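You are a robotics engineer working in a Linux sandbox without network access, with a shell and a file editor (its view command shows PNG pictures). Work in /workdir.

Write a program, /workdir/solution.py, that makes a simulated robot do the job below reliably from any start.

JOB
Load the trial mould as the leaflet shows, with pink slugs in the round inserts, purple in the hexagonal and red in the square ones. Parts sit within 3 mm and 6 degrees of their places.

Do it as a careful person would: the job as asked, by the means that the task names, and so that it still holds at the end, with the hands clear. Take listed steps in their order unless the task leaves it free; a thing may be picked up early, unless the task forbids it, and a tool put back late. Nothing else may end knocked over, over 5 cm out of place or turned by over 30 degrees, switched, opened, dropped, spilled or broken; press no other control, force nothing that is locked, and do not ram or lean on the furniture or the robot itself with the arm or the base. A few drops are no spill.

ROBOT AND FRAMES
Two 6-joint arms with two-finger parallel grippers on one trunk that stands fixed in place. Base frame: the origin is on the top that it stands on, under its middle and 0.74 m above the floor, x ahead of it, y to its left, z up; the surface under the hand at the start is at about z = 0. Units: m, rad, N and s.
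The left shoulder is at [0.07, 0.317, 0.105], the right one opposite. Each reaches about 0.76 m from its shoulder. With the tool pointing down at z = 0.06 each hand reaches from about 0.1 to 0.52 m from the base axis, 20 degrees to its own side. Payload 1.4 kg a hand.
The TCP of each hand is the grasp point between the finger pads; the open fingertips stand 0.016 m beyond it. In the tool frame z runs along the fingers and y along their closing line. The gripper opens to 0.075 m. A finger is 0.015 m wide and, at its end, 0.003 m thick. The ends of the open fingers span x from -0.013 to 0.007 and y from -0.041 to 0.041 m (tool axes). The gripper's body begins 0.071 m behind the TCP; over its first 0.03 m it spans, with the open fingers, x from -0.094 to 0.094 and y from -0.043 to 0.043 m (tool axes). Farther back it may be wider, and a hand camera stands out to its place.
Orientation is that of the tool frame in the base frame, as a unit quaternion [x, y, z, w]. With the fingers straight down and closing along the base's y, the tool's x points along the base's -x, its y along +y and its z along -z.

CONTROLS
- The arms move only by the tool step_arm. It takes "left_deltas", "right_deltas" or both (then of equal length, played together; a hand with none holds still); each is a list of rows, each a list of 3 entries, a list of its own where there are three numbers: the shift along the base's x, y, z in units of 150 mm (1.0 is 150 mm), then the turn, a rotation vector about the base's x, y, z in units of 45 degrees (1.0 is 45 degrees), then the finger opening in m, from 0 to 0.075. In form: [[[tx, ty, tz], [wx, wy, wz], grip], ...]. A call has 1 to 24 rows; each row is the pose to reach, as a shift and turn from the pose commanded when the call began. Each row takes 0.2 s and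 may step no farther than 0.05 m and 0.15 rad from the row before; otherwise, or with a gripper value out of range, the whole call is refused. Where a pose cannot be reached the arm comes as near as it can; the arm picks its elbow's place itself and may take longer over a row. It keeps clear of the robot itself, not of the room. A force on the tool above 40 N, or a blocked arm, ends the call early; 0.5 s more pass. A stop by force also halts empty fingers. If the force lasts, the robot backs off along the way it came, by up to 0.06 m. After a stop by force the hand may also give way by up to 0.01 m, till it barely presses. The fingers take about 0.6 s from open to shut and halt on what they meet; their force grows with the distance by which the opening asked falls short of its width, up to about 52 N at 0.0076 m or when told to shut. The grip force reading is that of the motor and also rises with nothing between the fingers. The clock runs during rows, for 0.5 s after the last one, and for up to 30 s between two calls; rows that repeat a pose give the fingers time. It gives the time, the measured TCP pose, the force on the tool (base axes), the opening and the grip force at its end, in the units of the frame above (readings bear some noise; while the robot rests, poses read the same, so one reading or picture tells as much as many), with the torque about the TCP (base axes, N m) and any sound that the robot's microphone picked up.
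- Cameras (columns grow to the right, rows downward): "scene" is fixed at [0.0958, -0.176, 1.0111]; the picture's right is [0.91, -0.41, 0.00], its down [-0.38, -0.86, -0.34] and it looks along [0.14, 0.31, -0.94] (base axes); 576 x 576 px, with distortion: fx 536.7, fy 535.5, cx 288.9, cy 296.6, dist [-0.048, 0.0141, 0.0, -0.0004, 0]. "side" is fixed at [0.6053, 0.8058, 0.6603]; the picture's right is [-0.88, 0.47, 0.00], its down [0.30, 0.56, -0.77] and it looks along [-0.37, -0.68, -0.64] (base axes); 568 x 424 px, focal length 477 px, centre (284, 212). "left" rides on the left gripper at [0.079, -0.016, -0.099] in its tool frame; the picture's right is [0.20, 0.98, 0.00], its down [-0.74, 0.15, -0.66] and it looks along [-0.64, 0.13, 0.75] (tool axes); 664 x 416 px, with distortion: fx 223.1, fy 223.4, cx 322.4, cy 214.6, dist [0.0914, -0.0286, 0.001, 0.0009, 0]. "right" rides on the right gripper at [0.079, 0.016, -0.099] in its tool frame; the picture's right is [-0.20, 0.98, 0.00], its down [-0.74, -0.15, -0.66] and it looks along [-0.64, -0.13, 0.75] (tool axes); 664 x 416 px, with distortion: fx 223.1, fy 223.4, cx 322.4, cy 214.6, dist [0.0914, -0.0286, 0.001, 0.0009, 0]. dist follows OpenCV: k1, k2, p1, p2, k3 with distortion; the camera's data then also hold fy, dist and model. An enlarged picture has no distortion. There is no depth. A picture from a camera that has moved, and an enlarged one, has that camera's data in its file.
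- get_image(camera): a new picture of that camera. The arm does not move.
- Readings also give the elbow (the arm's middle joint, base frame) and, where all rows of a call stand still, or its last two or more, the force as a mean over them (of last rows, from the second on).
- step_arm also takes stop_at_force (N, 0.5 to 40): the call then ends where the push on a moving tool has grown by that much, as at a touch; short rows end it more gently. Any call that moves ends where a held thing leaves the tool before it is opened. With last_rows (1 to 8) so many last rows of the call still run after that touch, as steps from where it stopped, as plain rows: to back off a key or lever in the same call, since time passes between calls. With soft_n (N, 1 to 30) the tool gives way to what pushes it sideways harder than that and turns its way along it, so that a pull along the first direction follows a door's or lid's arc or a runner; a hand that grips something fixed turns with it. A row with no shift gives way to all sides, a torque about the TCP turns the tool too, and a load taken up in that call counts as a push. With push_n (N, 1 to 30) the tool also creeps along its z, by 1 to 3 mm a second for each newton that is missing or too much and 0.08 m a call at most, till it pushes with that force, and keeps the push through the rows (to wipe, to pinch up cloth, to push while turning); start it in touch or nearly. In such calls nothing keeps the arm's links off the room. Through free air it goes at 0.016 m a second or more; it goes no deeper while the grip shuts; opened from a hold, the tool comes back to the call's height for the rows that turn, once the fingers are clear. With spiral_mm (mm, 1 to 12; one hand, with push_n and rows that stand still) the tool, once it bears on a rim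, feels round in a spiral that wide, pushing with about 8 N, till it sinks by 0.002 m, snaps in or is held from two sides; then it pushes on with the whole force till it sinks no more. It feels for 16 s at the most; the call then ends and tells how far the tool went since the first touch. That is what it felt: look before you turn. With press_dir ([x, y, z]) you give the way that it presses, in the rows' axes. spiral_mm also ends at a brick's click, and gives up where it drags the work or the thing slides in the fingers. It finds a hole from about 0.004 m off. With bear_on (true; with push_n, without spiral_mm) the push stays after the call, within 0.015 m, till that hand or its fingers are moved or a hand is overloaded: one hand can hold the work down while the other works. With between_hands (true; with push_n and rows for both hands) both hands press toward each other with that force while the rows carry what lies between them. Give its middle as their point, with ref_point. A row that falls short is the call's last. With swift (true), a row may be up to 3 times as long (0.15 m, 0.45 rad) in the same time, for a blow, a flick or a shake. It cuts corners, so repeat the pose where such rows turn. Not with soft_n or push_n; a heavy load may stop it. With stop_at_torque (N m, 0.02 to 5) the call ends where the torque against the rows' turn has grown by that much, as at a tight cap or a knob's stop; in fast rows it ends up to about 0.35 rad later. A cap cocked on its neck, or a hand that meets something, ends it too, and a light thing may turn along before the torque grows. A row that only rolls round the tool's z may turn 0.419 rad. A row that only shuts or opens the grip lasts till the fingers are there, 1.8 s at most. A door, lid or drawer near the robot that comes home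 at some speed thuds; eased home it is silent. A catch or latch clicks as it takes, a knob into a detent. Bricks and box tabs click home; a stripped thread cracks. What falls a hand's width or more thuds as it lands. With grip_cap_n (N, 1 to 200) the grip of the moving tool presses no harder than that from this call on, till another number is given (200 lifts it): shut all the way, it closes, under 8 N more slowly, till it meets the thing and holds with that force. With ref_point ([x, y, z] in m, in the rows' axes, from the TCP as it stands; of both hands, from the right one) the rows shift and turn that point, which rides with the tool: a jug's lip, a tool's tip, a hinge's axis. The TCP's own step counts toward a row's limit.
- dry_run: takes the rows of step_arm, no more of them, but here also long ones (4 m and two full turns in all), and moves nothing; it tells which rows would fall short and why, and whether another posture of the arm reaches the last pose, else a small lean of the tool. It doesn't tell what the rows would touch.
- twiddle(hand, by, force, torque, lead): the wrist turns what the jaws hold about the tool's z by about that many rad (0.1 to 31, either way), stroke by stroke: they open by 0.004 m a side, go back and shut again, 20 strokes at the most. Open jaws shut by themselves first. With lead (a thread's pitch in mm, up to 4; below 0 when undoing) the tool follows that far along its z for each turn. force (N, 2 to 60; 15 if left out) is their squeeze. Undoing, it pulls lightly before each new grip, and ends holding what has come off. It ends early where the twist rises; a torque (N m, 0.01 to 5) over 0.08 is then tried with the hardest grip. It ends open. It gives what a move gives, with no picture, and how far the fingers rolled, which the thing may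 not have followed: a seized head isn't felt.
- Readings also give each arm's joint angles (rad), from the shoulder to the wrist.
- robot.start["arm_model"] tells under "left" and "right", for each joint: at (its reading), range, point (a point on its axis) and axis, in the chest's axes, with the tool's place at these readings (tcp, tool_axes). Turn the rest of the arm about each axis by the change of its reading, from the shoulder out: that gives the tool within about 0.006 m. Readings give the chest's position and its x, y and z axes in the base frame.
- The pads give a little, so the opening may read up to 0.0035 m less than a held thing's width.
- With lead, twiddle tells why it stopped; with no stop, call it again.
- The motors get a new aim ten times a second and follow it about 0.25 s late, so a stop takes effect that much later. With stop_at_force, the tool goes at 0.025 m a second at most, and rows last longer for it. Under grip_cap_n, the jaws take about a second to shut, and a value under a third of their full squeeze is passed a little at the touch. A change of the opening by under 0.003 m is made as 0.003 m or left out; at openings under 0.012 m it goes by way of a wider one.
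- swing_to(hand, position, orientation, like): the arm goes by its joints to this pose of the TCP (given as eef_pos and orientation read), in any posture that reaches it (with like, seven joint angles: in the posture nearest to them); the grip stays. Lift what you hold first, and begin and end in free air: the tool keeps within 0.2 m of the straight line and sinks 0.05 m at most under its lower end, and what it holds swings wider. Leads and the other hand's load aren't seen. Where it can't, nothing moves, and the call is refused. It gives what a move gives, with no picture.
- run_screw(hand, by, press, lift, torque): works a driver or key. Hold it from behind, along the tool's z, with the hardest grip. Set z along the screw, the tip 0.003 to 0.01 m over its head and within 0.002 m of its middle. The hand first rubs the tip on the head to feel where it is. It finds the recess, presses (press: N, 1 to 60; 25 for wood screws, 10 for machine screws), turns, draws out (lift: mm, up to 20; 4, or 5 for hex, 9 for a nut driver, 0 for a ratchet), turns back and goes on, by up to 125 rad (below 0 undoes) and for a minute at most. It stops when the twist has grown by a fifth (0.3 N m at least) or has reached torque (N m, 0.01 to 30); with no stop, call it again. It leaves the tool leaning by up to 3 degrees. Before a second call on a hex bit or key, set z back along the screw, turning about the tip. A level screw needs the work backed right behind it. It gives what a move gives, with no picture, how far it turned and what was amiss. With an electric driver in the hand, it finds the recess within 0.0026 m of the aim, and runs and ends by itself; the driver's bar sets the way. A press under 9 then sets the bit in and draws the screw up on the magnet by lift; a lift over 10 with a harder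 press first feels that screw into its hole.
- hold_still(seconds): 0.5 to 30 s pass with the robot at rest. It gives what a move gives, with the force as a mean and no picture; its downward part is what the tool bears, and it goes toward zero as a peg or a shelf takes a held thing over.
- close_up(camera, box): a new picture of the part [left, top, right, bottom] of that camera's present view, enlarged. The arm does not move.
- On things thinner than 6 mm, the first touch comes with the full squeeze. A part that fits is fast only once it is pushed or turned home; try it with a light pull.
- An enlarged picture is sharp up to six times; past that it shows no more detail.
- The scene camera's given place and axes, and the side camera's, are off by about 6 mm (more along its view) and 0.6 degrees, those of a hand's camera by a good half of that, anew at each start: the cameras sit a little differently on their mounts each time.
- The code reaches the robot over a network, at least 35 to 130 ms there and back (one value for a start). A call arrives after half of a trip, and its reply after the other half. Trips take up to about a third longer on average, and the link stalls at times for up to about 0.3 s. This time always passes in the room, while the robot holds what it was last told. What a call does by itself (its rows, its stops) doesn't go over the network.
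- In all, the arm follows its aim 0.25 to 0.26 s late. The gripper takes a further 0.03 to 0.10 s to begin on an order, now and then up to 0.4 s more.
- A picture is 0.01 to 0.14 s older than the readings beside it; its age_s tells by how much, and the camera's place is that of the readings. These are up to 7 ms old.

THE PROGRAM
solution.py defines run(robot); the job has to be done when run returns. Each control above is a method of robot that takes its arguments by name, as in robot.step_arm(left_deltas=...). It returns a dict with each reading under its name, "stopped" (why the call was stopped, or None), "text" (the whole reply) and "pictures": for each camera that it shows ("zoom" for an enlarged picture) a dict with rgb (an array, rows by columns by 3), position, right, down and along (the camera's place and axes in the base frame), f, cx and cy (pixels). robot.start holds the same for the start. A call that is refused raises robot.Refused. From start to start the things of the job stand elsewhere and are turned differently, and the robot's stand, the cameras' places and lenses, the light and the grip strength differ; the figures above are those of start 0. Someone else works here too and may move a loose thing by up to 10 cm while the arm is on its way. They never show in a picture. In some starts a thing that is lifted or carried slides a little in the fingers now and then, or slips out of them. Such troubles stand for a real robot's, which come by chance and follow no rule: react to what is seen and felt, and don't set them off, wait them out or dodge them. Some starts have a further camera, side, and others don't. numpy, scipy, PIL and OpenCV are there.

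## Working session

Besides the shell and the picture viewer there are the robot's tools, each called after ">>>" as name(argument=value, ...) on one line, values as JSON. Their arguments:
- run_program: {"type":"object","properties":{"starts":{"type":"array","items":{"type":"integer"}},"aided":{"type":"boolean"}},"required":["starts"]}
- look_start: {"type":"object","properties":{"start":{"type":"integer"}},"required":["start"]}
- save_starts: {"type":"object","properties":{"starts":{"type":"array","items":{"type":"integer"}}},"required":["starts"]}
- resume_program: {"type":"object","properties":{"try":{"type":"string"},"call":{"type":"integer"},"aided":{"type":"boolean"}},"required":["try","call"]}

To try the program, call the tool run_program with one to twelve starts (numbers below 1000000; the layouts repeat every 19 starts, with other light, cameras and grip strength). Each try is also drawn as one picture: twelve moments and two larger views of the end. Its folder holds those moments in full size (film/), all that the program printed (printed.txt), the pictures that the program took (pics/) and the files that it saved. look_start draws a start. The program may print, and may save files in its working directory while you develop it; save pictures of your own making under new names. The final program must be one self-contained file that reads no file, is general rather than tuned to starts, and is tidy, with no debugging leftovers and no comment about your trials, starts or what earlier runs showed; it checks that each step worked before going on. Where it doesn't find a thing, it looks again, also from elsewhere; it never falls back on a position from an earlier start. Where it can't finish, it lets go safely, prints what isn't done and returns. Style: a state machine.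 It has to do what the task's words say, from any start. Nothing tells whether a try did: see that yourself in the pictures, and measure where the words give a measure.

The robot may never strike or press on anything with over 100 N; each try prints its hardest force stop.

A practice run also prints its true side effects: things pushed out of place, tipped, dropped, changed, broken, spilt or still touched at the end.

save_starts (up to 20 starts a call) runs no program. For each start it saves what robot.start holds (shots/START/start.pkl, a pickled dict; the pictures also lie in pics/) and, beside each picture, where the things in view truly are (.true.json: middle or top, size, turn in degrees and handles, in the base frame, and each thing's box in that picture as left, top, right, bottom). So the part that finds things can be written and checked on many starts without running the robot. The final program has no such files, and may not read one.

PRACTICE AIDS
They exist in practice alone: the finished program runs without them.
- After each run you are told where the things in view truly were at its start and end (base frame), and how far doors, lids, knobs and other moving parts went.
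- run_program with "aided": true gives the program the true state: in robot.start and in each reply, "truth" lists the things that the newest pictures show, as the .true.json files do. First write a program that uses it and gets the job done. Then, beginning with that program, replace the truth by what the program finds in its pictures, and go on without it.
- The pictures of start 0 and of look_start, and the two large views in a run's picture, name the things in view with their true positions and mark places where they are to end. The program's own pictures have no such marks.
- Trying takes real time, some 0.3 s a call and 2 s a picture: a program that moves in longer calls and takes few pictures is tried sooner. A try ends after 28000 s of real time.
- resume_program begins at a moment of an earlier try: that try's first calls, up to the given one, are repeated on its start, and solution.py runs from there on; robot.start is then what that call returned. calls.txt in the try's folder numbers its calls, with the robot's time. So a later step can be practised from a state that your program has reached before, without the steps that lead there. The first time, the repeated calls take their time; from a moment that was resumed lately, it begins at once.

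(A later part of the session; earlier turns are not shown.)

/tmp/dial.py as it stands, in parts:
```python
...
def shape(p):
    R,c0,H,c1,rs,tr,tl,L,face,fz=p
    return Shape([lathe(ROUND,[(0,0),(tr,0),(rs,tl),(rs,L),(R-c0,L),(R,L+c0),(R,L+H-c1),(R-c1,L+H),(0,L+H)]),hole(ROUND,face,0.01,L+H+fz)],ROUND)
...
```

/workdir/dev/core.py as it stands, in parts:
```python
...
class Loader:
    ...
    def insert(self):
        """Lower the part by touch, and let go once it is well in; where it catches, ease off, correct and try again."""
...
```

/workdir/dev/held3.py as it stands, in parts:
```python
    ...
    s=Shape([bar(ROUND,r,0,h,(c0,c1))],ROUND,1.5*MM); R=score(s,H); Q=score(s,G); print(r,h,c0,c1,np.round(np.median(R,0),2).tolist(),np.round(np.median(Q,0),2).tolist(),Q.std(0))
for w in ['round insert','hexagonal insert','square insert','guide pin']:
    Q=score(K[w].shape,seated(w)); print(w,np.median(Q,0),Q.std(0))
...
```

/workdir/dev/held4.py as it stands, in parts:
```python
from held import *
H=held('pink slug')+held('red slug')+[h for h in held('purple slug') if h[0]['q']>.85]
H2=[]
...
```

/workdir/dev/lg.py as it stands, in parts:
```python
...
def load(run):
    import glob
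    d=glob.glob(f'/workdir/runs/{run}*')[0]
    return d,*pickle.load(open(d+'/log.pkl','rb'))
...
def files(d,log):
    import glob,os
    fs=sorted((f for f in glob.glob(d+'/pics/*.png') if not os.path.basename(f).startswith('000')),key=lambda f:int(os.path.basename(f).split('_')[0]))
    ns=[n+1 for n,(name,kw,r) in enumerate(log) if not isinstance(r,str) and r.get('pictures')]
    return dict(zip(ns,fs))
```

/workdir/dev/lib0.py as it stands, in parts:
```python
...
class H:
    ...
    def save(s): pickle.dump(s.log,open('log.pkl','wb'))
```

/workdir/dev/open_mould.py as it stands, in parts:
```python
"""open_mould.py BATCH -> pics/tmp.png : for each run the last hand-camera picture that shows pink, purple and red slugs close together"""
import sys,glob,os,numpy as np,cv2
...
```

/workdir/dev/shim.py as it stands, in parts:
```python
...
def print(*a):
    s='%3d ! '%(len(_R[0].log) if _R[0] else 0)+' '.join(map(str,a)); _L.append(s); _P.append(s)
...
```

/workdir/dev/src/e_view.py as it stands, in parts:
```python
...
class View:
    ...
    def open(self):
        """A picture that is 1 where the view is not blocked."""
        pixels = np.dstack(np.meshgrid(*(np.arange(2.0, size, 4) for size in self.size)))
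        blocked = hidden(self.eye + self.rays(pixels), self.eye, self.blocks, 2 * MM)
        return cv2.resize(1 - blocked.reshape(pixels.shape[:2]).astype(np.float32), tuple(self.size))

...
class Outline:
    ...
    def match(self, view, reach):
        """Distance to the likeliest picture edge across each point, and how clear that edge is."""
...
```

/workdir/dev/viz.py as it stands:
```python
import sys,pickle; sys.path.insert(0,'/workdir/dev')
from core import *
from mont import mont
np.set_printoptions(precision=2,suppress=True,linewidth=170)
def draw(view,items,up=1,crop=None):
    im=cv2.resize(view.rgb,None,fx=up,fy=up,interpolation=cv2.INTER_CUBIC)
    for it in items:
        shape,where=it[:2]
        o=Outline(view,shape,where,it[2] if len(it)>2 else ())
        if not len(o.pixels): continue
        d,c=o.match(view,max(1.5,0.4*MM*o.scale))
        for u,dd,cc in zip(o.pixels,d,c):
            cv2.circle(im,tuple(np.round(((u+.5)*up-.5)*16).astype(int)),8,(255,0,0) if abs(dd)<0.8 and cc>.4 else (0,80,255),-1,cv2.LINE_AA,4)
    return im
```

View /workdir/pics/tmp.png

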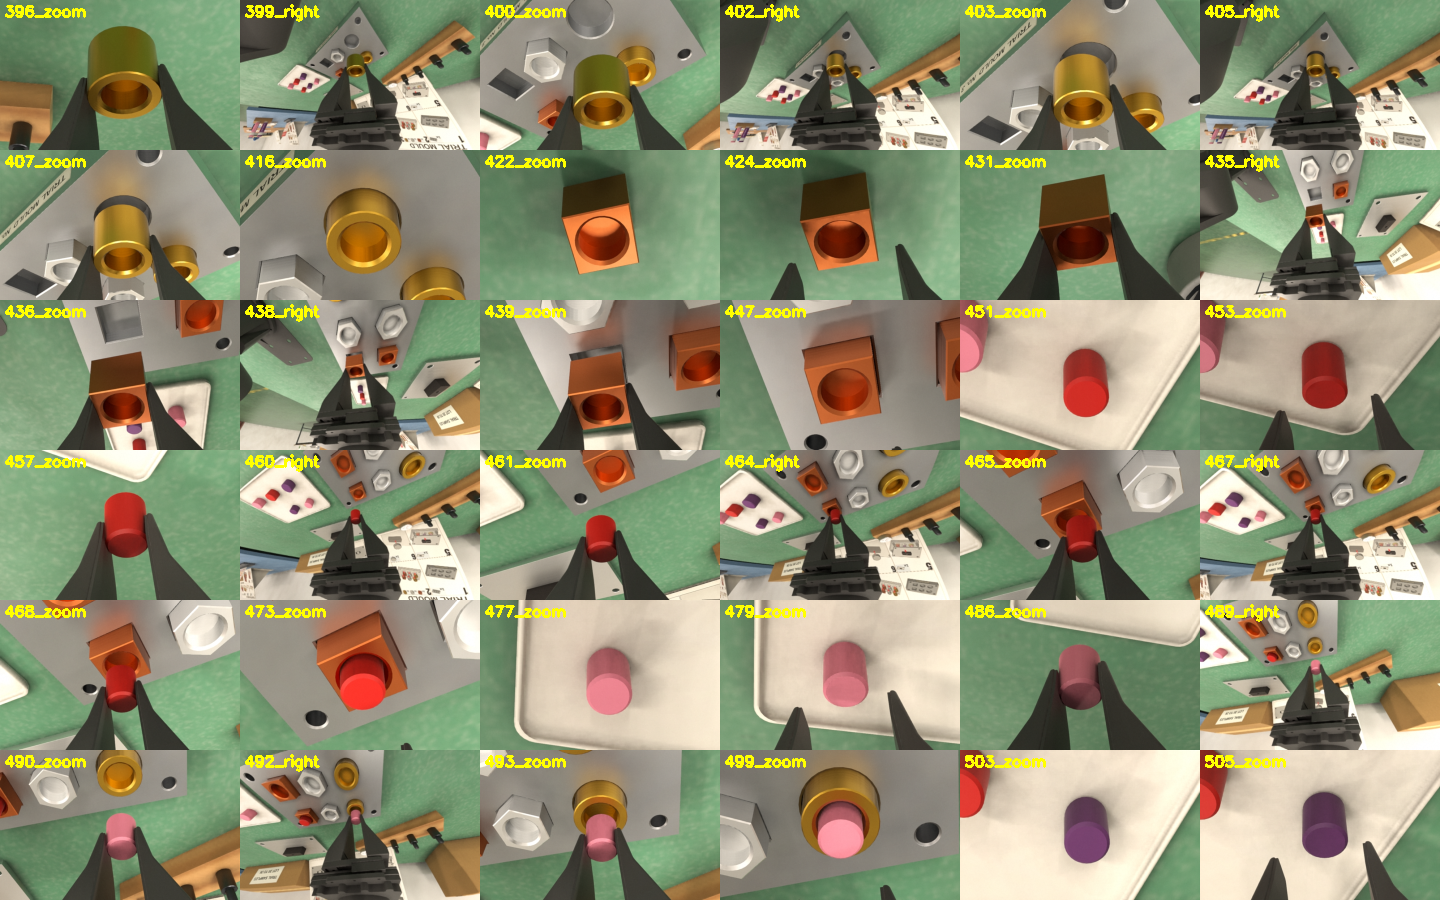

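```bash
cd /workdir; ls shots | wc -l; ls shots/0 shots/0/pics 2>/dev/null| head -20; ls -d runs/*/pics | wc -l; ls -d runs/*/log.pkl | wc -l; df -h /workdir | tail -1; du -sh runs shots cases; cat dev/lg.py | head -30; cat dev/cases.py | head -30; ls cases | tr '\n' ' '
```

```text
19
shots/0:
pics
start.pkl

shots/0/pics:
000_left.json
000_left.png
000_left.true.json
000_right.json
000_right.png
000_right.true.json
000_scene.json
000_scene.png
000_scene.true.json
000_side.json
000_side.png
000_side.true.json
152
123
/dev/vda        252G   19G   63G  23% /
17G	runs
92M	shots
109M	cases
import pickle,sys,numpy as np
def load(run):
    import glob
    d=glob.glob(f'/workdir/runs/{run}*')[0]
    return d,*pickle.load(open(d+'/log.pkl','rb'))
if __name__=='__main__':
    d,S,log=load(sys.argv[1])
    for n in range(int(sys.argv[2]),int(sys.argv[3])+1):
        name,kw,r=log[n-1]
        if isinstance(r,str): print(n,name,'REFUSED',r); continue
        sd=[k for k in kw if k.endswith('_deltas')]
        if name=='step_arm':
            s=sd[0][:-7]; rows=kw[sd[0]]
            print(n,len(rows),np.round(np.array(rows[-1][0])*150,1),np.round(np.array(rows[-1][1])*45,1),'g%.0f'%(rows[-1][2]*1e3),{k:v for k,v in kw.items() if k not in sd},'->',np.round(np.array(r[s+'_eef_pos'])*1e3,1),r[s+'_contact_force'],r[s+'_grip_width'],r['stopped'] or '')
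        elif name=='dry_run': print(n,'dry',r['text'][:200])
        else: print(n,name)
def files(d,log):
    import glob,os
    fs=sorted((f for f in glob.glob(d+'/pics/*.png') if not os.path.basename(f).startswith('000')),key=lambda f:int(os.path.basename(f).split('_')[0]))
    ns=[n+1 for n,(name,kw,r) in enumerate(log) if not isinstance(r,str) and r.get('pictures')]
    return dict(zip(ns,fs))
from viz import *
from replay import Fake
import glob,os
K={k.name:k for k in KINDS}; _F={}
def fake(run):
    if run not in _F: _F[run]=Fake(run)
    return _F[run]
def allcases(pat='*'):
    for f in sorted(glob.glob(f'/workdir/cases/{pat}.pkl')):
        E=pickle.load(open(f,'rb')); run=os.path.basename(f)[:-4]
        for i,e in enumerate(E): e['run']=run; e['next']=E[i+1] if i+1<len(E) else None; yield e
def views(e): return [View(fake(e['run']).picture(n),c,b) for n,c,b in e['views']]
012_start100.pkl 012_start101.pkl 012_start102.pkl 012_start103.pkl 012_start104.pkl 012_start110.pkl 013_start101.pkl 014_start100.pkl 014_start102.pkl 014_start104.pkl 014_start110.pkl 022_start136.pkl 023_start301.pkl 023_start304.pkl 026_start330.pkl 026_start331.pkl 026_start333.pkl 026_start336.pkl 027_start410.pkl 
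```

>>> save_starts(starts=[1000,1001,1002,1003,1004,1005,1006,1007,1008,1009,1010,1011,1012,1013,1014,1015,1016,1017,1018,515])

```text
shots/1000: start.pkl, pics/000_scene.true.json, pics/000_right.true.json, pics/000_left.true.json, pics/000_side.true.json
shots/1001: start.pkl, pics/000_scene.true.json, pics/000_right.true.json, pics/000_left.true.json, pics/000_side.true.json
shots/1002: start.pkl, pics/000_scene.true.json, pics/000_right.true.json, pics/000_left.true.json, pics/000_side.true.json
shots/1003: start.pkl, pics/000_scene.true.json, pics/000_right.true.json, pics/000_left.true.json, pics/000_side.true.json
shots/1004: start.pkl, pics/000_scene.true.json, pics/000_right.true.json, pics/000_left.true.json, pics/000_side.true.json
shots/1005: start.pkl, pics/000_scene.true.json, pics/000_right.true.json, pics/000_left.true.json, pics/000_side.true.json
shots/1006: start.pkl, pics/000_scene.true.json, pics/000_right.true.json, pics/000_left.true.json, pics/000_side.true.json
shots/1007: start.pkl, pics/000_scene.true.json, pics/000_right.true.json, pics/000_left.true.json, pics/000_side.true.json
shots/1008: start.pkl, pics/000_scene.true.json, pics/000_right.true.json, pics/000_left.true.json, pics/000_side.true.json
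shots/1009: start.pkl, pics/000_scene.true.json, pics/000_right.true.json, pics/000_left.true.json, pics/000_side.true.json
shots/1010: start.pkl, pics/000_scene.true.json, pics/000_right.true.json, pics/000_left.true.json, pics/000_side.true.json
shots/1011: start.pkl, pics/000_scene.true.json, pics/000_right.true.json, pics/000_left.true.json, pics/000_side.true.json
shots/1012: start.pkl, pics/000_scene.true.json, pics/000_right.true.json, pics/000_left.true.json, pics/000_side.true.json
shots/1013: start.pkl, pics/000_scene.true.json, pics/000_right.true.json, pics/000_left.true.json, pics/000_side.true.json
shots/1014: start.pkl, pics/000_scene.true.json, pics/000_right.true.json, pics/000_left.true.json, pics/000_side.true.json
shots/1015: start.pkl, pics/000_scene.true.json, pics/000_right.true.json, pics/000_left.true.json, pics/000_side.true.json
shots/1016: start.pkl, pics/000_scene.true.json, pics/000_right.true.json, pics/000_left.true.json, pics/000_side.true.json
shots/1017: start.pkl, pics/000_scene.true.json, pics/000_right.true.json, pics/000_left.true.json, pics/000_side.true.json
shots/1018: start.pkl, pics/000_scene.true.json, pics/000_right.true.json, pics/000_left.true.json, pics/000_side.true.json
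shots/515: start.pkl, pics/000_scene.true.json, pics/000_right.true.json, pics/000_left.true.json, pics/000_side.true.json
```

```bash
cd /workdir; cat > dev/colours.py <<'EOF'
"""colours.py -> /tmp/colours.pkl : per logged run, the calibration pictures' grey references and the parts' pixels"""
import sys,glob,os,re,pickle,numpy as np,cv2
sys.path.insert(0,'/workdir/dev')
from lg import load,files
out={}; rng=np.random.default_rng(0)
for d in sorted(glob.glob('/workdir/runs/*'),reverse=True):
    start=int(d.split('start')[1])
    if start in out or not os.path.exists(d+'/notes.txt') or int(os.path.basename(d)[:3])<14: continue
    _,S,log=load(os.path.basename(d)); F=files(d,log); rec=dict(run=os.path.basename(d),parts=[],cal=[])
    for l in open(d+'/notes.txt'):
        m=re.match(r' *(\d+)  (pick|check|inspect|hold|learn|recognise) (.*?) q([\d.]+) s([\d.]+) c([\d.]+)',l)
        if not m or int(m[1]) not in F: continue
        n,tag,kind,q=int(m[1]),m[2],m[3],float(m[4])
        if tag=='learn' and len(rec['cal'])<7: rec['cal'].append(F[n])
        elif tag in('pick','check','inspect') and q>.7 and 'zoom' in F[n]:
            im=cv2.GaussianBlur(cv2.imread(F[n])[...,::-1].astype(np.float32)/255,(0,0),.7); h,w=im.shape[:2]
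            r=(.1 if 'slug' in kind else .06 if 'pin' in kind else .17)*h; yy,xx=np.mgrid[:h,:w]
            px=im[np.hypot(yy-h/2-(0.05*h if tag!='pick' else 0),xx-w/2)<r]; rec['parts'].append((tag,kind,n,float(m[6]),px[rng.choice(len(px),300)]))
    if len(rec['cal'])==7 and len(rec['parts'])>20: out[start]=rec
pickle.dump(out,open('/tmp/colours.pkl','wb')); print(len(out))
EOF
time python dev/colours.py; python - <<'EOF'
import pickle,numpy as np,cv2
from PIL import Image
D=pickle.load(open('/tmp/colours.pkl','rb'))
r=D[412]; T=[cv2.resize(np.array(Image.open(f).convert('RGB')),(332,208),interpolation=cv2.INTER_AREA) for f in r['cal']]
import glob
T.append(cv2.resize(np.array(Image.open(sorted(glob.glob('/workdir/runs/030_start515/pics/*_right.png'))[2]).convert('RGB')),(332,208),interpolation=cv2.INTER_AREA))
Image.fromarray(np.vstack([np.hstack(T[:4]),np.hstack(T[4:])])).save('/workdir/pics/tmp.png')
EOF
```

```text
92
real	3m34.893s
user	3m17.217s
sys	0m8.403s
```

View /workdir/pics/tmp.png

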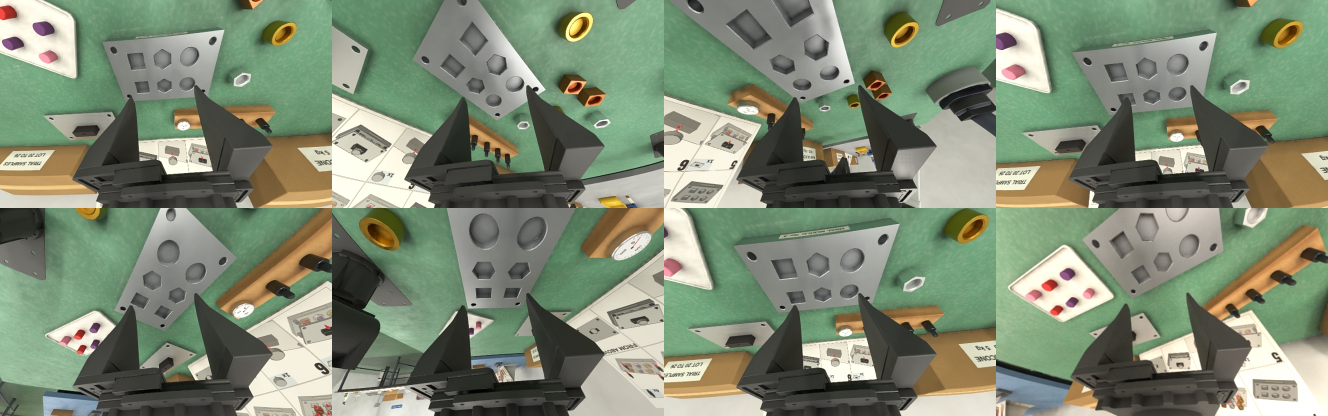

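```bash
cd /workdir; cat > /tmp/c2.py <<'EOF'
import pickle,numpy as np,cv2,glob,os
from PIL import Image
D=pickle.load(open('/tmp/colours.pkl','rb'))
# add 515 by hand
d='/workdir/runs/030_start515/pics/'
def px(n,r=.1):
    im=cv2.GaussianBlur(cv2.imread(d+f'{n}_zoom.png')[...,::-1].astype(np.float32)/255,(0,0),.7); h,w=im.shape[:2]; yy,xx=np.mgrid[:h,:w]; p=im[np.hypot(yy-h/2,xx-w/2)<r*h]; return p[::len(p)//300][:300]
D[515]=dict(run='030_start515',cal=sorted(glob.glob(d+'*_right.png'))[2:9],parts=[('pick',k,n,0,px(n,r)) for k,ns,r in(('purple slug',(503,505),.1),('pink slug',(477,479),.1),('red slug',(451,453),.1),('square insert',(422,424),.17)) for n in ns])
def chroma(p): 
    l=np.log(np.maximum(p,1e-3)); return np.stack([l[...,0]-l[...,1],l[...,2]-l[...,1]],-1)
for s,r in D.items():
    refs=[]
    for f in r['cal']:
        im=cv2.GaussianBlur(cv2.imread(f)[...,::-1].astype(np.float32)/255,(0,0),1.5); h,sat,v=np.moveaxis(cv2.cvtColor(im,cv2.COLOR_RGB2HSV),-1,0)
        body=im[360:410,220:440].reshape(-1,3)
        grey=im[(sat<.25)&(v>.35)&(v<.95)&(np.abs(2*im[...,1]-im[...,0]-im[...,2])<.15*v)]
        green=im[(h>95)&(h<185)&(sat>.15)&(v>.3)&(v<.95)]
        refs.append([chroma(body.mean(0)),np.median(chroma(grey),0),np.median(chroma(green),0),[np.median(v),np.median(green[:,1])]])
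    r['refs']=np.array(refs)
pickle.dump(D,open('/tmp/colours2.pkl','wb'))
S=sorted(D); R=np.array([np.median(D[s]['refs'],0) for s in S]); sp=np.array([D[s]['refs'].std(0) for s in S]).mean(0)
for i,nm in enumerate(('body','grey','green','value')): print(nm,'mean',R[:,i].mean(0).round(3),'sd',R[:,i].std(0).round(3),'min',R[:,i].min(0).round(3),'max',R[:,i].max(0).round(3),'within',sp[i].round(3),'515',R[S.index(515),i].round(3))
for kind in('purple slug','pink slug','red slug','square insert','round insert','hexagonal insert'):
    ok=[i for i,s in enumerate(S) if any(p[1]==kind and p[0]=='pick' for p in D[s]['parts'])]
    C=np.array([np.median(chroma(np.vstack([p[4] for p in D[S[i]]['parts'] if p[1]==kind and p[0]=='pick'])),0) for i in ok])
    print(kind,'mean',C.mean(0).round(2),'sd raw',C.std(0).round(3),*[(nm,(C-R[ok,i]).std(0).round(3)) for i,nm in enumerate(('body','grey','green'))])
EOF
python /tmp/c2.py
```

```text
body mean [-0.008 -0.027] sd [0.039 0.041] min [-0.098 -0.131] max [0.066 0.061] within [0.009 0.009] 515 [ 0.066 -0.1  ]
grey mean [-0.008 -0.017] sd [0.033 0.035] min [-0.086 -0.094] max [0.055 0.058] within [0.005 0.007] 515 [ 0.04  -0.073]
green mean [-0.33  -0.214] sd [0.036 0.037] min [-0.417 -0.294] max [-0.265 -0.134] within [0.013 0.01 ] 515 [-0.265 -0.294]
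value mean [0.553 0.57 ] sd [0.055 0.055] min [0.313 0.345] max [0.675 0.717] within [0.028 0.03 ] 515 [0.606 0.611]
purple slug mean [0.47 0.51] sd raw [0.051 0.047] ('body', array([0.03 , 0.039], dtype=float32)) ('grey', array([0.029, 0.038], dtype=float32)) ('green', array([0.029, 0.035], dtype=float32))
pink slug mean [0.54 0.14] sd raw [0.038 0.035] ('body', array([0.018, 0.013], dtype=float32)) ('grey', array([0.015, 0.01 ], dtype=float32)) ('green', array([0.019, 0.01 ], dtype=float32))
red slug mean [ 1.31 -0.09] sd raw [0.078 0.05 ] ('body', array([0.063, 0.017], dtype=float32)) ('grey', array([0.061, 0.018], dtype=float32)) ('green', array([0.061, 0.022], dtype=float32))
square insert mean [ 0.67 -0.85] sd raw [0.085 0.098] ('body', array([0.082, 0.075], dtype=float32)) ('grey', array([0.081, 0.075], dtype=float32)) ('green', array([0.086, 0.078], dtype=float32))
round insert mean [ 0.28 -1.34] sd raw [0.042 0.117] ('body', array([0.03 , 0.095], dtype=float32)) ('grey', array([0.029, 0.096], dtype=float32)) ('green', array([0.032, 0.099], dtype=float32))
hexagonal insert mean [-0.02 -0.02] sd raw [0.04 0.04] ('body', array([0.027, 0.031], dtype=float32)) ('grey', array([0.025, 0.028], dtype=float32)) ('green', array([0.03 , 0.033], dtype=float32))
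```

```bash
cd /workdir; cat > /tmp/c3.py <<'EOF'
import pickle,numpy as np,cv2,glob,os,sys
sys.path.insert(0,'/workdir/dev')
D=pickle.load(open('/tmp/colours2.pkl','rb')); S=sorted(D)
for s in S:
    r=D[s]; side='left' if 'left' in r['cal'][0] else 'right'
    im=cv2.GaussianBlur(cv2.imread(f"/workdir/runs/{r['run']}/pics/000_{side}.png")[...,::-1].astype(np.float32)/255,(0,0),.7) if os.path.exists(f"/workdir/runs/{r['run']}/pics/000_{side}.png") else None
    r['grey0']=im[360:410,220:440].reshape(-1,3).mean(0); r['v0']=np.median(im.max(2))
    r['bodyv']=np.median([cv2.imread(f)[360:410,220:440].mean()/255 for f in r['cal']])
pickle.dump(D,open('/tmp/colours2.pkl','wb'))
R=np.array([np.median(D[s]['refs'],0) for s in S]); G=np.array([D[s]['grey0'] for s in S])
c0=np.log(G[:,[0,2]]/G[:,[1]]); print('start body - calib body',(c0-R[:,0]).mean(0).round(3),(c0-R[:,0]).std(0).round(3),'start body - grey',(c0-R[:,1]).mean(0).round(3),(c0-R[:,1]).std(0).round(3))
o=np.argsort(R[:,3,1]); print('darkest',[(S[i],R[i,3].round(2).tolist(),round(float(G[i,1]),2),round(D[S[i]]['bodyv'],2)) for i in o[:6]]); print('brightest',[(S[i],R[i,3].round(2).tolist(),round(float(G[i,1]),2),round(D[S[i]]['bodyv'],2)) for i in o[-4:]])
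print('corr green value vs body',np.corrcoef(R[:,3,1],G[:,1])[0,1],np.corrcoef(R[:,3,1],[D[s]['bodyv'] for s in S])[0,1])
def hsv(p): return cv2.cvtColor(np.minimum(p,1).astype(np.float32)[None],cv2.COLOR_RGB2HSV)[0]
for kind in('purple slug','pink slug','red slug','square insert','round insert','hexagonal insert','guide pin','thermometer'):
  for mode in('raw','wb'):
    Q=[]
    for s in S:
        g=D[s]['grey0']; g=g.max()/g if mode=='wb' else 1
        for tag,k,n,c,p in D[s]['parts']:
            if k==kind and tag=='pick':
                x=hsv(p*g); x[:,0]=(x[:,0]+(60 if kind!='purple slug' else 0))%360-(60 if kind!='purple slug' else 0); Q.append(np.percentile(x,[15,50,85],axis=0))
    Q=np.array(Q); f=lambda a,d: '%.*f..%.*f..%.*f'%(d,np.percentile(a[:,0],.5),d,np.median(a[:,1]),d,np.percentile(a[:,2],99.5))
    print('%-17s %-3s n=%d hue %s  sat %s  val %s'%(kind,mode,len(Q),f(Q[...,0],0),f(Q[...,1],2),f(Q[...,2],2)))
EOF
python /tmp/c3.py
```

```text
Traceback (most recent call last):
  File "/tmp/c3.py", line 7, in <module>
    r['grey0']=im[360:410,220:440].reshape(-1,3).mean(0); r['v0']=np.median(im.max(2))
               ~~^^^^^^^^^^^^^^^^^
TypeError: 'NoneType' object is not subscriptable
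```

```bash
cd /workdir; ls runs/030_start515/pics | head -12 | tr '\n' ' '; echo; ls runs/028_start412/pics | head -12 | tr '\n' ' '; echo; for d in runs/0[12]*; do [ -f $d/pics/000_right.png ] || echo -n "$d "; done; python - <<'EOF'
import pickle
D=pickle.load(open('/tmp/colours2.pkl','rb'))
print([ (s,r['cal'][0]) for s,r in D.items()][:2])
EOF
```

```text
000_left.json 000_left.png 000_right.json 000_right.png 000_scene.json 000_scene.png 000_side.json 000_side.png 006_right.json 006_right.png 009_right.json 009_right.png 
000_left.json 000_left.png 000_right.json 000_right.png 000_scene.json 000_scene.png 000_side.json 000_side.png 006_right.json 006_right.png 009_right.json 009_right.png 
runs/018_start202 runs/019_start201 runs/020_start202 runs/021_start201 [(433, '/workdir/runs/028_start433/pics/009_left.png'), (426, '/workdir/runs/028_start426/pics/009_left.png')]
```

```bash
cd /workdir; sed -i 's#if os.path.exists(f"/workdir/runs/{r\[.run.\]}/pics/000_{side}.png") else None#if os.path.exists(f"/workdir/runs/{r['"'"'run'"'"']}/pics/000_{side}.png") else cv2.imread(r["cal"][0])[...,::-1]/255.#' /tmp/c3.py; python /tmp/c3.py
```

```text
start body - calib body [0.003 0.004] [0.005 0.005] start body - grey [ 0.003 -0.006] [0.012 0.013]
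darkest [(311, [0.3100000023841858, 0.3400000035762787], 0.13, np.float64(0.11)), (204, [0.36000001430511475, 0.38999998569488525], 0.14, np.float64(0.14)), (138, [0.49000000953674316, 0.47999998927116394], 0.19, np.float64(0.18)), (405, [0.47999998927116394, 0.49000000953674316], 0.22, np.float64(0.2)), (402, [0.49000000953674316, 0.49000000953674316], 0.2, np.float64(0.18)), (118, [0.4699999988079071, 0.5], 0.17, np.float64(0.16))]
brightest [(433, [0.6200000047683716, 0.6499999761581421], 0.25, np.float64(0.22)), (309, [0.6399999856948853, 0.6600000262260437], 0.27, np.float64(0.25)), (110, [0.6600000262260437, 0.6800000071525574], 0.34, np.float64(0.31)), (338, [0.6700000166893005, 0.7200000286102295], 0.29, np.float64(0.26))]
corr green value vs body 0.7783004288327823 0.8255052764176993
purple slug       raw n=376 hue 31..293..322  sat 0.03..0.40..0.51  val 0.14..0.34..0.73
purple slug       wb  n=376 hue 27..291..301  sat 0.02..0.41..0.52  val 0.15..0.35..0.75
pink slug         raw n=386 hue -26..-13..128  sat 0.03..0.41..0.49  val 0.36..0.67..1.00
pink slug         wb  n=386 hue -23..-15..31  sat 0.03..0.42..0.47  val 0.36..0.69..1.00
red slug          raw n=398 hue -1..2..114  sat 0.03..0.75..0.87  val 0.26..0.59..0.94
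red slug          wb  n=398 hue 0..1..36  sat 0.04..0.75..0.86  val 0.26..0.60..1.00
square insert     raw n=419 hue 11..20..46  sat 0.38..0.76..0.99  val 0.15..0.51..1.00
square insert     wb  n=419 hue 10..20..43  sat 0.38..0.75..0.99  val 0.16..0.53..1.00
round insert      raw n=404 hue 31..41..79  sat 0.49..0.78..1.00  val 0.18..0.51..1.00
round insert      wb  n=404 hue 32..41..82  sat 0.46..0.77..1.00  val 0.19..0.53..1.00
hexagonal insert  raw n=378 hue -26..144..284  sat 0.00..0.06..0.36  val 0.25..0.65..1.00
hexagonal insert  wb  n=378 hue -60..204..288  sat 0.00..0.03..0.34  val 0.26..0.66..1.00
guide pin         raw n=688 hue 6..38..258  sat 0.02..0.34..0.63  val 0.05..0.19..0.56
guide pin         wb  n=688 hue 1..35..239  sat 0.06..0.32..0.60  val 0.06..0.20..0.57
thermometer       raw n=160 hue -55..46..295  sat 0.00..0.05..0.58  val 0.15..0.90..1.00
thermometer       wb  n=160 hue -60..30..279  sat 0.00..0.03..0.52  val 0.16..0.92..1.00
```

>>> save_starts(starts=[1019,1020,1021,1022,1023,1024,1025,1026,1027,1028,1029,1030,1031,1032,1033,1034,1035,1036,1037,1038])

```text
shots/1019: start.pkl, pics/000_scene.true.json, pics/000_right.true.json, pics/000_left.true.json, pics/000_side.true.json
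shots/1020: start.pkl, pics/000_scene.true.json, pics/000_right.true.json, pics/000_left.true.json, pics/000_side.true.json
shots/1021: start.pkl, pics/000_scene.true.json, pics/000_right.true.json, pics/000_left.true.json, pics/000_side.true.json
shots/1022: start.pkl, pics/000_scene.true.json, pics/000_right.true.json, pics/000_left.true.json, pics/000_side.true.json
shots/1023: start.pkl, pics/000_scene.true.json, pics/000_right.true.json, pics/000_left.true.json, pics/000_side.true.json
shots/1024: start.pkl, pics/000_scene.true.json, pics/000_right.true.json, pics/000_left.true.json, pics/000_side.true.json
shots/1025: start.pkl, pics/000_scene.true.json, pics/000_right.true.json, pics/000_left.true.json, pics/000_side.true.json
shots/1026: start.pkl, pics/000_scene.true.json, pics/000_right.true.json, pics/000_left.true.json, pics/000_side.true.json
shots/1027: start.pkl, pics/000_scene.true.json, pics/000_right.true.json, pics/000_left.true.json, pics/000_side.true.json
shots/1028: start.pkl, pics/000_scene.true.json, pics/000_right.true.json, pics/000_left.true.json, pics/000_side.true.json
shots/1029: start.pkl, pics/000_scene.true.json, pics/000_right.true.json, pics/000_left.true.json, pics/000_side.true.json
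shots/1030: start.pkl, pics/000_scene.true.json, pics/000_right.true.json, pics/000_left.true.json, pics/000_side.true.json
shots/1031: start.pkl, pics/000_scene.true.json, pics/000_right.true.json, pics/000_left.true.json, pics/000_side.true.json
shots/1032: start.pkl, pics/000_scene.true.json, pics/000_right.true.json, pics/000_left.true.json, pics/000_side.true.json
shots/1033: start.pkl, pics/000_scene.true.json, pics/000_right.true.json, pics/000_left.true.json, pics/000_side.true.json
shots/1034: start.pkl, pics/000_scene.true.json, pics/000_right.true.json, pics/000_left.true.json, pics/000_side.true.json
shots/1035: start.pkl, pics/000_scene.true.json, pics/000_right.true.json, pics/000_left.true.json, pics/000_side.true.json
shots/1036: start.pkl, pics/000_scene.true.json, pics/000_right.true.json, pics/000_left.true.json, pics/000_side.true.json
shots/1037: start.pkl, pics/000_scene.true.json, pics/000_right.true.json, pics/000_left.true.json, pics/000_side.true.json
shots/1038: start.pkl, pics/000_scene.true.json, pics/000_right.true.json, pics/000_left.true.json, pics/000_side.true.json
```

>>> save_starts(starts=[1039,1040,1041,1042,1043,1044,1045,1046,1047,1048,1049,1050,1051,1052,1053,1054,1055,1056,1057,1058])

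```text
shots/1039: start.pkl, pics/000_scene.true.json, pics/000_right.true.json, pics/000_left.true.json, pics/000_side.true.json
shots/1040: start.pkl, pics/000_scene.true.json, pics/000_right.true.json, pics/000_left.true.json, pics/000_side.true.json
shots/1041: start.pkl, pics/000_scene.true.json, pics/000_right.true.json, pics/000_left.true.json, pics/000_side.true.json
shots/1042: start.pkl, pics/000_scene.true.json, pics/000_right.true.json, pics/000_left.true.json, pics/000_side.true.json
shots/1043: start.pkl, pics/000_scene.true.json, pics/000_right.true.json, pics/000_left.true.json, pics/000_side.true.json
shots/1044: start.pkl, pics/000_scene.true.json, pics/000_right.true.json, pics/000_left.true.json, pics/000_side.true.json
shots/1045: start.pkl, pics/000_scene.true.json, pics/000_right.true.json, pics/000_left.true.json, pics/000_side.true.json
shots/1046: start.pkl, pics/000_scene.true.json, pics/000_right.true.json, pics/000_left.true.json, pics/000_side.true.json
shots/1047: start.pkl, pics/000_scene.true.json, pics/000_right.true.json, pics/000_left.true.json, pics/000_side.true.json
shots/1048: start.pkl, pics/000_scene.true.json, pics/000_right.true.json, pics/000_left.true.json, pics/000_side.true.json
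shots/1049: start.pkl, pics/000_scene.true.json, pics/000_right.true.json, pics/000_left.true.json, pics/000_side.true.json
shots/1050: start.pkl, pics/000_scene.true.json, pics/000_right.true.json, pics/000_left.true.json, pics/000_side.true.json
shots/1051: start.pkl, pics/000_scene.true.json, pics/000_right.true.json, pics/000_left.true.json, pics/000_side.true.json
shots/1052: start.pkl, pics/000_scene.true.json, pics/000_right.true.json, pics/000_left.true.json, pics/000_side.true.json
shots/1053: start.pkl, pics/000_scene.true.json, pics/000_right.true.json, pics/000_left.true.json, pics/000_side.true.json
shots/1054: start.pkl, pics/000_scene.true.json, pics/000_right.true.json, pics/000_left.true.json, pics/000_side.true.json
shots/1055: start.pkl, pics/000_scene.true.json, pics/000_right.true.json, pics/000_left.true.json, pics/000_side.true.json
shots/1056: start.pkl, pics/000_scene.true.json, pics/000_right.true.json, pics/000_left.true.json, pics/000_side.true.json
shots/1057: start.pkl, pics/000_scene.true.json, pics/000_right.true.json, pics/000_left.true.json, pics/000_side.true.json
shots/1058: start.pkl, pics/000_scene.true.json, pics/000_right.true.json, pics/000_left.true.json, pics/000_side.true.json
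```

>>> save_starts(starts=[1059,1060,1061,1062,1063,1064,1065,1066,1067,1068,1069,1070,1071,1072,1073,1074,1075,1076,1077,1078])

```text
shots/1059: start.pkl, pics/000_scene.true.json, pics/000_right.true.json, pics/000_left.true.json, pics/000_side.true.json
shots/1060: start.pkl, pics/000_scene.true.json, pics/000_right.true.json, pics/000_left.true.json, pics/000_side.true.json
shots/1061: start.pkl, pics/000_scene.true.json, pics/000_right.true.json, pics/000_left.true.json, pics/000_side.true.json
shots/1062: start.pkl, pics/000_scene.true.json, pics/000_right.true.json, pics/000_left.true.json, pics/000_side.true.json
shots/1063: start.pkl, pics/000_scene.true.json, pics/000_right.true.json, pics/000_left.true.json, pics/000_side.true.json
shots/1064: start.pkl, pics/000_scene.true.json, pics/000_right.true.json, pics/000_left.true.json, pics/000_side.true.json
shots/1065: start.pkl, pics/000_scene.true.json, pics/000_right.true.json, pics/000_left.true.json, pics/000_side.true.json
shots/1066: start.pkl, pics/000_scene.true.json, pics/000_right.true.json, pics/000_left.true.json, pics/000_side.true.json
shots/1067: start.pkl, pics/000_scene.true.json, pics/000_right.true.json, pics/000_left.true.json, pics/000_side.true.json
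shots/1068: start.pkl, pics/000_scene.true.json, pics/000_right.true.json, pics/000_left.true.json, pics/000_side.true.json
shots/1069: start.pkl, pics/000_scene.true.json, pics/000_right.true.json, pics/000_left.true.json, pics/000_side.true.json
shots/1070: start.pkl, pics/000_scene.true.json, pics/000_right.true.json, pics/000_left.true.json, pics/000_side.true.json
shots/1071: start.pkl, pics/000_scene.true.json, pics/000_right.true.json, pics/000_left.true.json, pics/000_side.true.json
shots/1072: start.pkl, pics/000_scene.true.json, pics/000_right.true.json, pics/000_left.true.json, pics/000_side.true.json
shots/1073: start.pkl, pics/000_scene.true.json, pics/000_right.true.json, pics/000_left.true.json, pics/000_side.true.json
shots/1074: start.pkl, pics/000_scene.true.json, pics/000_right.true.json, pics/000_left.true.json, pics/000_side.true.json
shots/1075: start.pkl, pics/000_scene.true.json, pics/000_right.true.json, pics/000_left.true.json, pics/000_side.true.json
shots/1076: start.pkl, pics/000_scene.true.json, pics/000_right.true.json, pics/000_left.true.json, pics/000_side.true.json
shots/1077: start.pkl, pics/000_scene.true.json, pics/000_right.true.json, pics/000_left.true.json, pics/000_side.true.json
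shots/1078: start.pkl, pics/000_scene.true.json, pics/000_right.true.json, pics/000_left.true.json, pics/000_side.true.json
```

>>> save_starts(starts=[1079,1080,1081,1082,1083,1084,1085,1086,1087,1088,1089,1090,1091,1092,1093,1094,1095,1096,1097,1098])

```text
shots/1079: start.pkl, pics/000_scene.true.json, pics/000_right.true.json, pics/000_left.true.json, pics/000_side.true.json
shots/1080: start.pkl, pics/000_scene.true.json, pics/000_right.true.json, pics/000_left.true.json, pics/000_side.true.json
shots/1081: start.pkl, pics/000_scene.true.json, pics/000_right.true.json, pics/000_left.true.json, pics/000_side.true.json
shots/1082: start.pkl, pics/000_scene.true.json, pics/000_right.true.json, pics/000_left.true.json, pics/000_side.true.json
shots/1083: start.pkl, pics/000_scene.true.json, pics/000_right.true.json, pics/000_left.true.json, pics/000_side.true.json
shots/1084: start.pkl, pics/000_scene.true.json, pics/000_right.true.json, pics/000_left.true.json, pics/000_side.true.json
shots/1085: start.pkl, pics/000_scene.true.json, pics/000_right.true.json, pics/000_left.true.json, pics/000_side.true.json
shots/1086: start.pkl, pics/000_scene.true.json, pics/000_right.true.json, pics/000_left.true.json, pics/000_side.true.json
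shots/1087: start.pkl, pics/000_scene.true.json, pics/000_right.true.json, pics/000_left.true.json, pics/000_side.true.json
shots/1088: start.pkl, pics/000_scene.true.json, pics/000_right.true.json, pics/000_left.true.json, pics/000_side.true.json
shots/1089: start.pkl, pics/000_scene.true.json, pics/000_right.true.json, pics/000_left.true.json, pics/000_side.true.json
shots/1090: start.pkl, pics/000_scene.true.json, pics/000_right.true.json, pics/000_left.true.json, pics/000_side.true.json
shots/1091: start.pkl, pics/000_scene.true.json, pics/000_right.true.json, pics/000_left.true.json, pics/000_side.true.json
shots/1092: start.pkl, pics/000_scene.true.json, pics/000_right.true.json, pics/000_left.true.json, pics/000_side.true.json
shots/1093: start.pkl, pics/000_scene.true.json, pics/000_right.true.json, pics/000_left.true.json, pics/000_side.true.json
shots/1094: start.pkl, pics/000_scene.true.json, pics/000_right.true.json, pics/000_left.true.json, pics/000_side.true.json
shots/1095: start.pkl, pics/000_scene.true.json, pics/000_right.true.json, pics/000_left.true.json, pics/000_side.true.json
shots/1096: start.pkl, pics/000_scene.true.json, pics/000_right.true.json, pics/000_left.true.json, pics/000_side.true.json
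shots/1097: start.pkl, pics/000_scene.true.json, pics/000_right.true.json, pics/000_left.true.json, pics/000_side.true.json
shots/1098: start.pkl, pics/000_scene.true.json, pics/000_right.true.json, pics/000_left.true.json, pics/000_side.true.json
```

>>> save_starts(starts=[1099,1100,1101,1102,1103,1104,1105,1106,1107,1108,1109,1110,1111,1112,1113,1114,1115,1116,1117,1118])

```text
shots/1099: start.pkl, pics/000_scene.true.json, pics/000_right.true.json, pics/000_left.true.json, pics/000_side.true.json
shots/1100: start.pkl, pics/000_scene.true.json, pics/000_right.true.json, pics/000_left.true.json, pics/000_side.true.json
shots/1101: start.pkl, pics/000_scene.true.json, pics/000_right.true.json, pics/000_left.true.json, pics/000_side.true.json
shots/1102: start.pkl, pics/000_scene.true.json, pics/000_right.true.json, pics/000_left.true.json, pics/000_side.true.json
shots/1103: start.pkl, pics/000_scene.true.json, pics/000_right.true.json, pics/000_left.true.json, pics/000_side.true.json
shots/1104: start.pkl, pics/000_scene.true.json, pics/000_right.true.json, pics/000_left.true.json, pics/000_side.true.json
shots/1105: start.pkl, pics/000_scene.true.json, pics/000_right.true.json, pics/000_left.true.json, pics/000_side.true.json
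shots/1106: start.pkl, pics/000_scene.true.json, pics/000_right.true.json, pics/000_left.true.json, pics/000_side.true.json
shots/1107: start.pkl, pics/000_scene.true.json, pics/000_right.true.json, pics/000_left.true.json, pics/000_side.true.json
shots/1108: start.pkl, pics/000_scene.true.json, pics/000_right.true.json, pics/000_left.true.json, pics/000_side.true.json
shots/1109: start.pkl, pics/000_scene.true.json, pics/000_right.true.json, pics/000_left.true.json, pics/000_side.true.json
shots/1110: start.pkl, pics/000_scene.true.json, pics/000_right.true.json, pics/000_left.true.json, pics/000_side.true.json
shots/1111: start.pkl, pics/000_scene.true.json, pics/000_right.true.json, pics/000_left.true.json, pics/000_side.true.json
shots/1112: start.pkl, pics/000_scene.true.json, pics/000_right.true.json, pics/000_left.true.json, pics/000_side.true.json
shots/1113: start.pkl, pics/000_scene.true.json, pics/000_right.true.json, pics/000_left.true.json, pics/000_side.true.json
shots/1114: start.pkl, pics/000_scene.true.json, pics/000_right.true.json, pics/000_left.true.json, pics/000_side.true.json
shots/1115: start.pkl, pics/000_scene.true.json, pics/000_right.true.json, pics/000_left.true.json, pics/000_side.true.json
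shots/1116: start.pkl, pics/000_scene.true.json, pics/000_right.true.json, pics/000_left.true.json, pics/000_side.true.json
shots/1117: start.pkl, pics/000_scene.true.json, pics/000_right.true.json, pics/000_left.true.json, pics/000_side.true.json
shots/1118: start.pkl, pics/000_scene.true.json, pics/000_right.true.json, pics/000_left.true.json, pics/000_side.true.json
```

>>> save_starts(starts=[1119,1120,1121,1122,1123,1124,1125,1126,1127,1128,1129,1130,1131,1132,1133,1134,1135,1136,1137,1138])

```text
shots/1119: start.pkl, pics/000_scene.true.json, pics/000_right.true.json, pics/000_left.true.json, pics/000_side.true.json
shots/1120: start.pkl, pics/000_scene.true.json, pics/000_right.true.json, pics/000_left.true.json, pics/000_side.true.json
shots/1121: start.pkl, pics/000_scene.true.json, pics/000_right.true.json, pics/000_left.true.json, pics/000_side.true.json
shots/1122: start.pkl, pics/000_scene.true.json, pics/000_right.true.json, pics/000_left.true.json, pics/000_side.true.json
shots/1123: start.pkl, pics/000_scene.true.json, pics/000_right.true.json, pics/000_left.true.json, pics/000_side.true.json
shots/1124: start.pkl, pics/000_scene.true.json, pics/000_right.true.json, pics/000_left.true.json, pics/000_side.true.json
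shots/1125: start.pkl, pics/000_scene.true.json, pics/000_right.true.json, pics/000_left.true.json, pics/000_side.true.json
shots/1126: start.pkl, pics/000_scene.true.json, pics/000_right.true.json, pics/000_left.true.json, pics/000_side.true.json
shots/1127: start.pkl, pics/000_scene.true.json, pics/000_right.true.json, pics/000_left.true.json, pics/000_side.true.json
shots/1128: start.pkl, pics/000_scene.true.json, pics/000_right.true.json, pics/000_left.true.json, pics/000_side.true.json
shots/1129: start.pkl, pics/000_scene.true.json, pics/000_right.true.json, pics/000_left.true.json, pics/000_side.true.json
shots/1130: start.pkl, pics/000_scene.true.json, pics/000_right.true.json, pics/000_left.true.json, pics/000_side.true.json
shots/1131: start.pkl, pics/000_scene.true.json, pics/000_right.true.json, pics/000_left.true.json, pics/000_side.true.json
shots/1132: start.pkl, pics/000_scene.true.json, pics/000_right.true.json, pics/000_left.true.json, pics/000_side.true.json
shots/1133: start.pkl, pics/000_scene.true.json, pics/000_right.true.json, pics/000_left.true.json, pics/000_side.true.json
shots/1134: start.pkl, pics/000_scene.true.json, pics/000_right.true.json, pics/000_left.true.json, pics/000_side.true.json
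shots/1135: start.pkl, pics/000_scene.true.json, pics/000_right.true.json, pics/000_left.true.json, pics/000_side.true.json
shots/1136: start.pkl, pics/000_scene.true.json, pics/000_right.true.json, pics/000_left.true.json, pics/000_side.true.json
shots/1137: start.pkl, pics/000_scene.true.json, pics/000_right.true.json, pics/000_left.true.json, pics/000_side.true.json
shots/1138: start.pkl, pics/000_scene.true.json, pics/000_right.true.json, pics/000_left.true.json, pics/000_side.true.json
```

>>> save_starts(starts=[1139,1140,1141,1142,1143,1144,1145,1146,1147,1148,1149,1150,1151,1152,1153,1154,1155,1156,1157,1158])

```text
shots/1139: start.pkl, pics/000_scene.true.json, pics/000_right.true.json, pics/000_left.true.json, pics/000_side.true.json
shots/1140: start.pkl, pics/000_scene.true.json, pics/000_right.true.json, pics/000_left.true.json, pics/000_side.true.json
shots/1141: start.pkl, pics/000_scene.true.json, pics/000_right.true.json, pics/000_left.true.json, pics/000_side.true.json
shots/1142: start.pkl, pics/000_scene.true.json, pics/000_right.true.json, pics/000_left.true.json, pics/000_side.true.json
shots/1143: start.pkl, pics/000_scene.true.json, pics/000_right.true.json, pics/000_left.true.json, pics/000_side.true.json
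shots/1144: start.pkl, pics/000_scene.true.json, pics/000_right.true.json, pics/000_left.true.json, pics/000_side.true.json
shots/1145: start.pkl, pics/000_scene.true.json, pics/000_right.true.json, pics/000_left.true.json, pics/000_side.true.json
shots/1146: start.pkl, pics/000_scene.true.json, pics/000_right.true.json, pics/000_left.true.json, pics/000_side.true.json
shots/1147: start.pkl, pics/000_scene.true.json, pics/000_right.true.json, pics/000_left.true.json, pics/000_side.true.json
shots/1148: start.pkl, pics/000_scene.true.json, pics/000_right.true.json, pics/000_left.true.json, pics/000_side.true.json
shots/1149: start.pkl, pics/000_scene.true.json, pics/000_right.true.json, pics/000_left.true.json, pics/000_side.true.json
shots/1150: start.pkl, pics/000_scene.true.json, pics/000_right.true.json, pics/000_left.true.json, pics/000_side.true.json
shots/1151: start.pkl, pics/000_scene.true.json, pics/000_right.true.json, pics/000_left.true.json, pics/000_side.true.json
shots/1152: start.pkl, pics/000_scene.true.json, pics/000_right.true.json, pics/000_left.true.json, pics/000_side.true.json
shots/1153: start.pkl, pics/000_scene.true.json, pics/000_right.true.json, pics/000_left.true.json, pics/000_side.true.json
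shots/1154: start.pkl, pics/000_scene.true.json, pics/000_right.true.json, pics/000_left.true.json, pics/000_side.true.json
shots/1155: start.pkl, pics/000_scene.true.json, pics/000_right.true.json, pics/000_left.true.json, pics/000_side.true.json
shots/1156: start.pkl, pics/000_scene.true.json, pics/000_right.true.json, pics/000_left.true.json, pics/000_side.true.json
shots/1157: start.pkl, pics/000_scene.true.json, pics/000_right.true.json, pics/000_left.true.json, pics/000_side.true.json
shots/1158: start.pkl, pics/000_scene.true.json, pics/000_right.true.json, pics/000_left.true.json, pics/000_side.true.json
```

>>> save_starts(starts=[1159,1160,1161,1162,1163,1164,1165,1166,1167,1168,1169,1170,1171,1172,1173,1174,1175,1176,1177,1178])

```text
shots/1159: start.pkl, pics/000_scene.true.json, pics/000_right.true.json, pics/000_left.true.json, pics/000_side.true.json
shots/1160: start.pkl, pics/000_scene.true.json, pics/000_right.true.json, pics/000_left.true.json, pics/000_side.true.json
shots/1161: start.pkl, pics/000_scene.true.json, pics/000_right.true.json, pics/000_left.true.json, pics/000_side.true.json
shots/1162: start.pkl, pics/000_scene.true.json, pics/000_right.true.json, pics/000_left.true.json, pics/000_side.true.json
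shots/1163: start.pkl, pics/000_scene.true.json, pics/000_right.true.json, pics/000_left.true.json, pics/000_side.true.json
shots/1164: start.pkl, pics/000_scene.true.json, pics/000_right.true.json, pics/000_left.true.json, pics/000_side.true.json
shots/1165: start.pkl, pics/000_scene.true.json, pics/000_right.true.json, pics/000_left.true.json, pics/000_side.true.json
shots/1166: start.pkl, pics/000_scene.true.json, pics/000_right.true.json, pics/000_left.true.json, pics/000_side.true.json
shots/1167: start.pkl, pics/000_scene.true.json, pics/000_right.true.json, pics/000_left.true.json, pics/000_side.true.json
shots/1168: start.pkl, pics/000_scene.true.json, pics/000_right.true.json, pics/000_left.true.json, pics/000_side.true.json
shots/1169: start.pkl, pics/000_scene.true.json, pics/000_right.true.json, pics/000_left.true.json, pics/000_side.true.json
shots/1170: start.pkl, pics/000_scene.true.json, pics/000_right.true.json, pics/000_left.true.json, pics/000_side.true.json
shots/1171: start.pkl, pics/000_scene.true.json, pics/000_right.true.json, pics/000_left.true.json, pics/000_side.true.json
shots/1172: start.pkl, pics/000_scene.true.json, pics/000_right.true.json, pics/000_left.true.json, pics/000_side.true.json
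shots/1173: start.pkl, pics/000_scene.true.json, pics/000_right.true.json, pics/000_left.true.json, pics/000_side.true.json
shots/1174: start.pkl, pics/000_scene.true.json, pics/000_right.true.json, pics/000_left.true.json, pics/000_side.true.json
shots/1175: start.pkl, pics/000_scene.true.json, pics/000_right.true.json, pics/000_left.true.json, pics/000_side.true.json
shots/1176: start.pkl, pics/000_scene.true.json, pics/000_right.true.json, pics/000_left.true.json, pics/000_side.true.json
shots/1177: start.pkl, pics/000_scene.true.json, pics/000_right.true.json, pics/000_left.true.json, pics/000_side.true.json
shots/1178: start.pkl, pics/000_scene.true.json, pics/000_right.true.json, pics/000_left.true.json, pics/000_side.true.json
```

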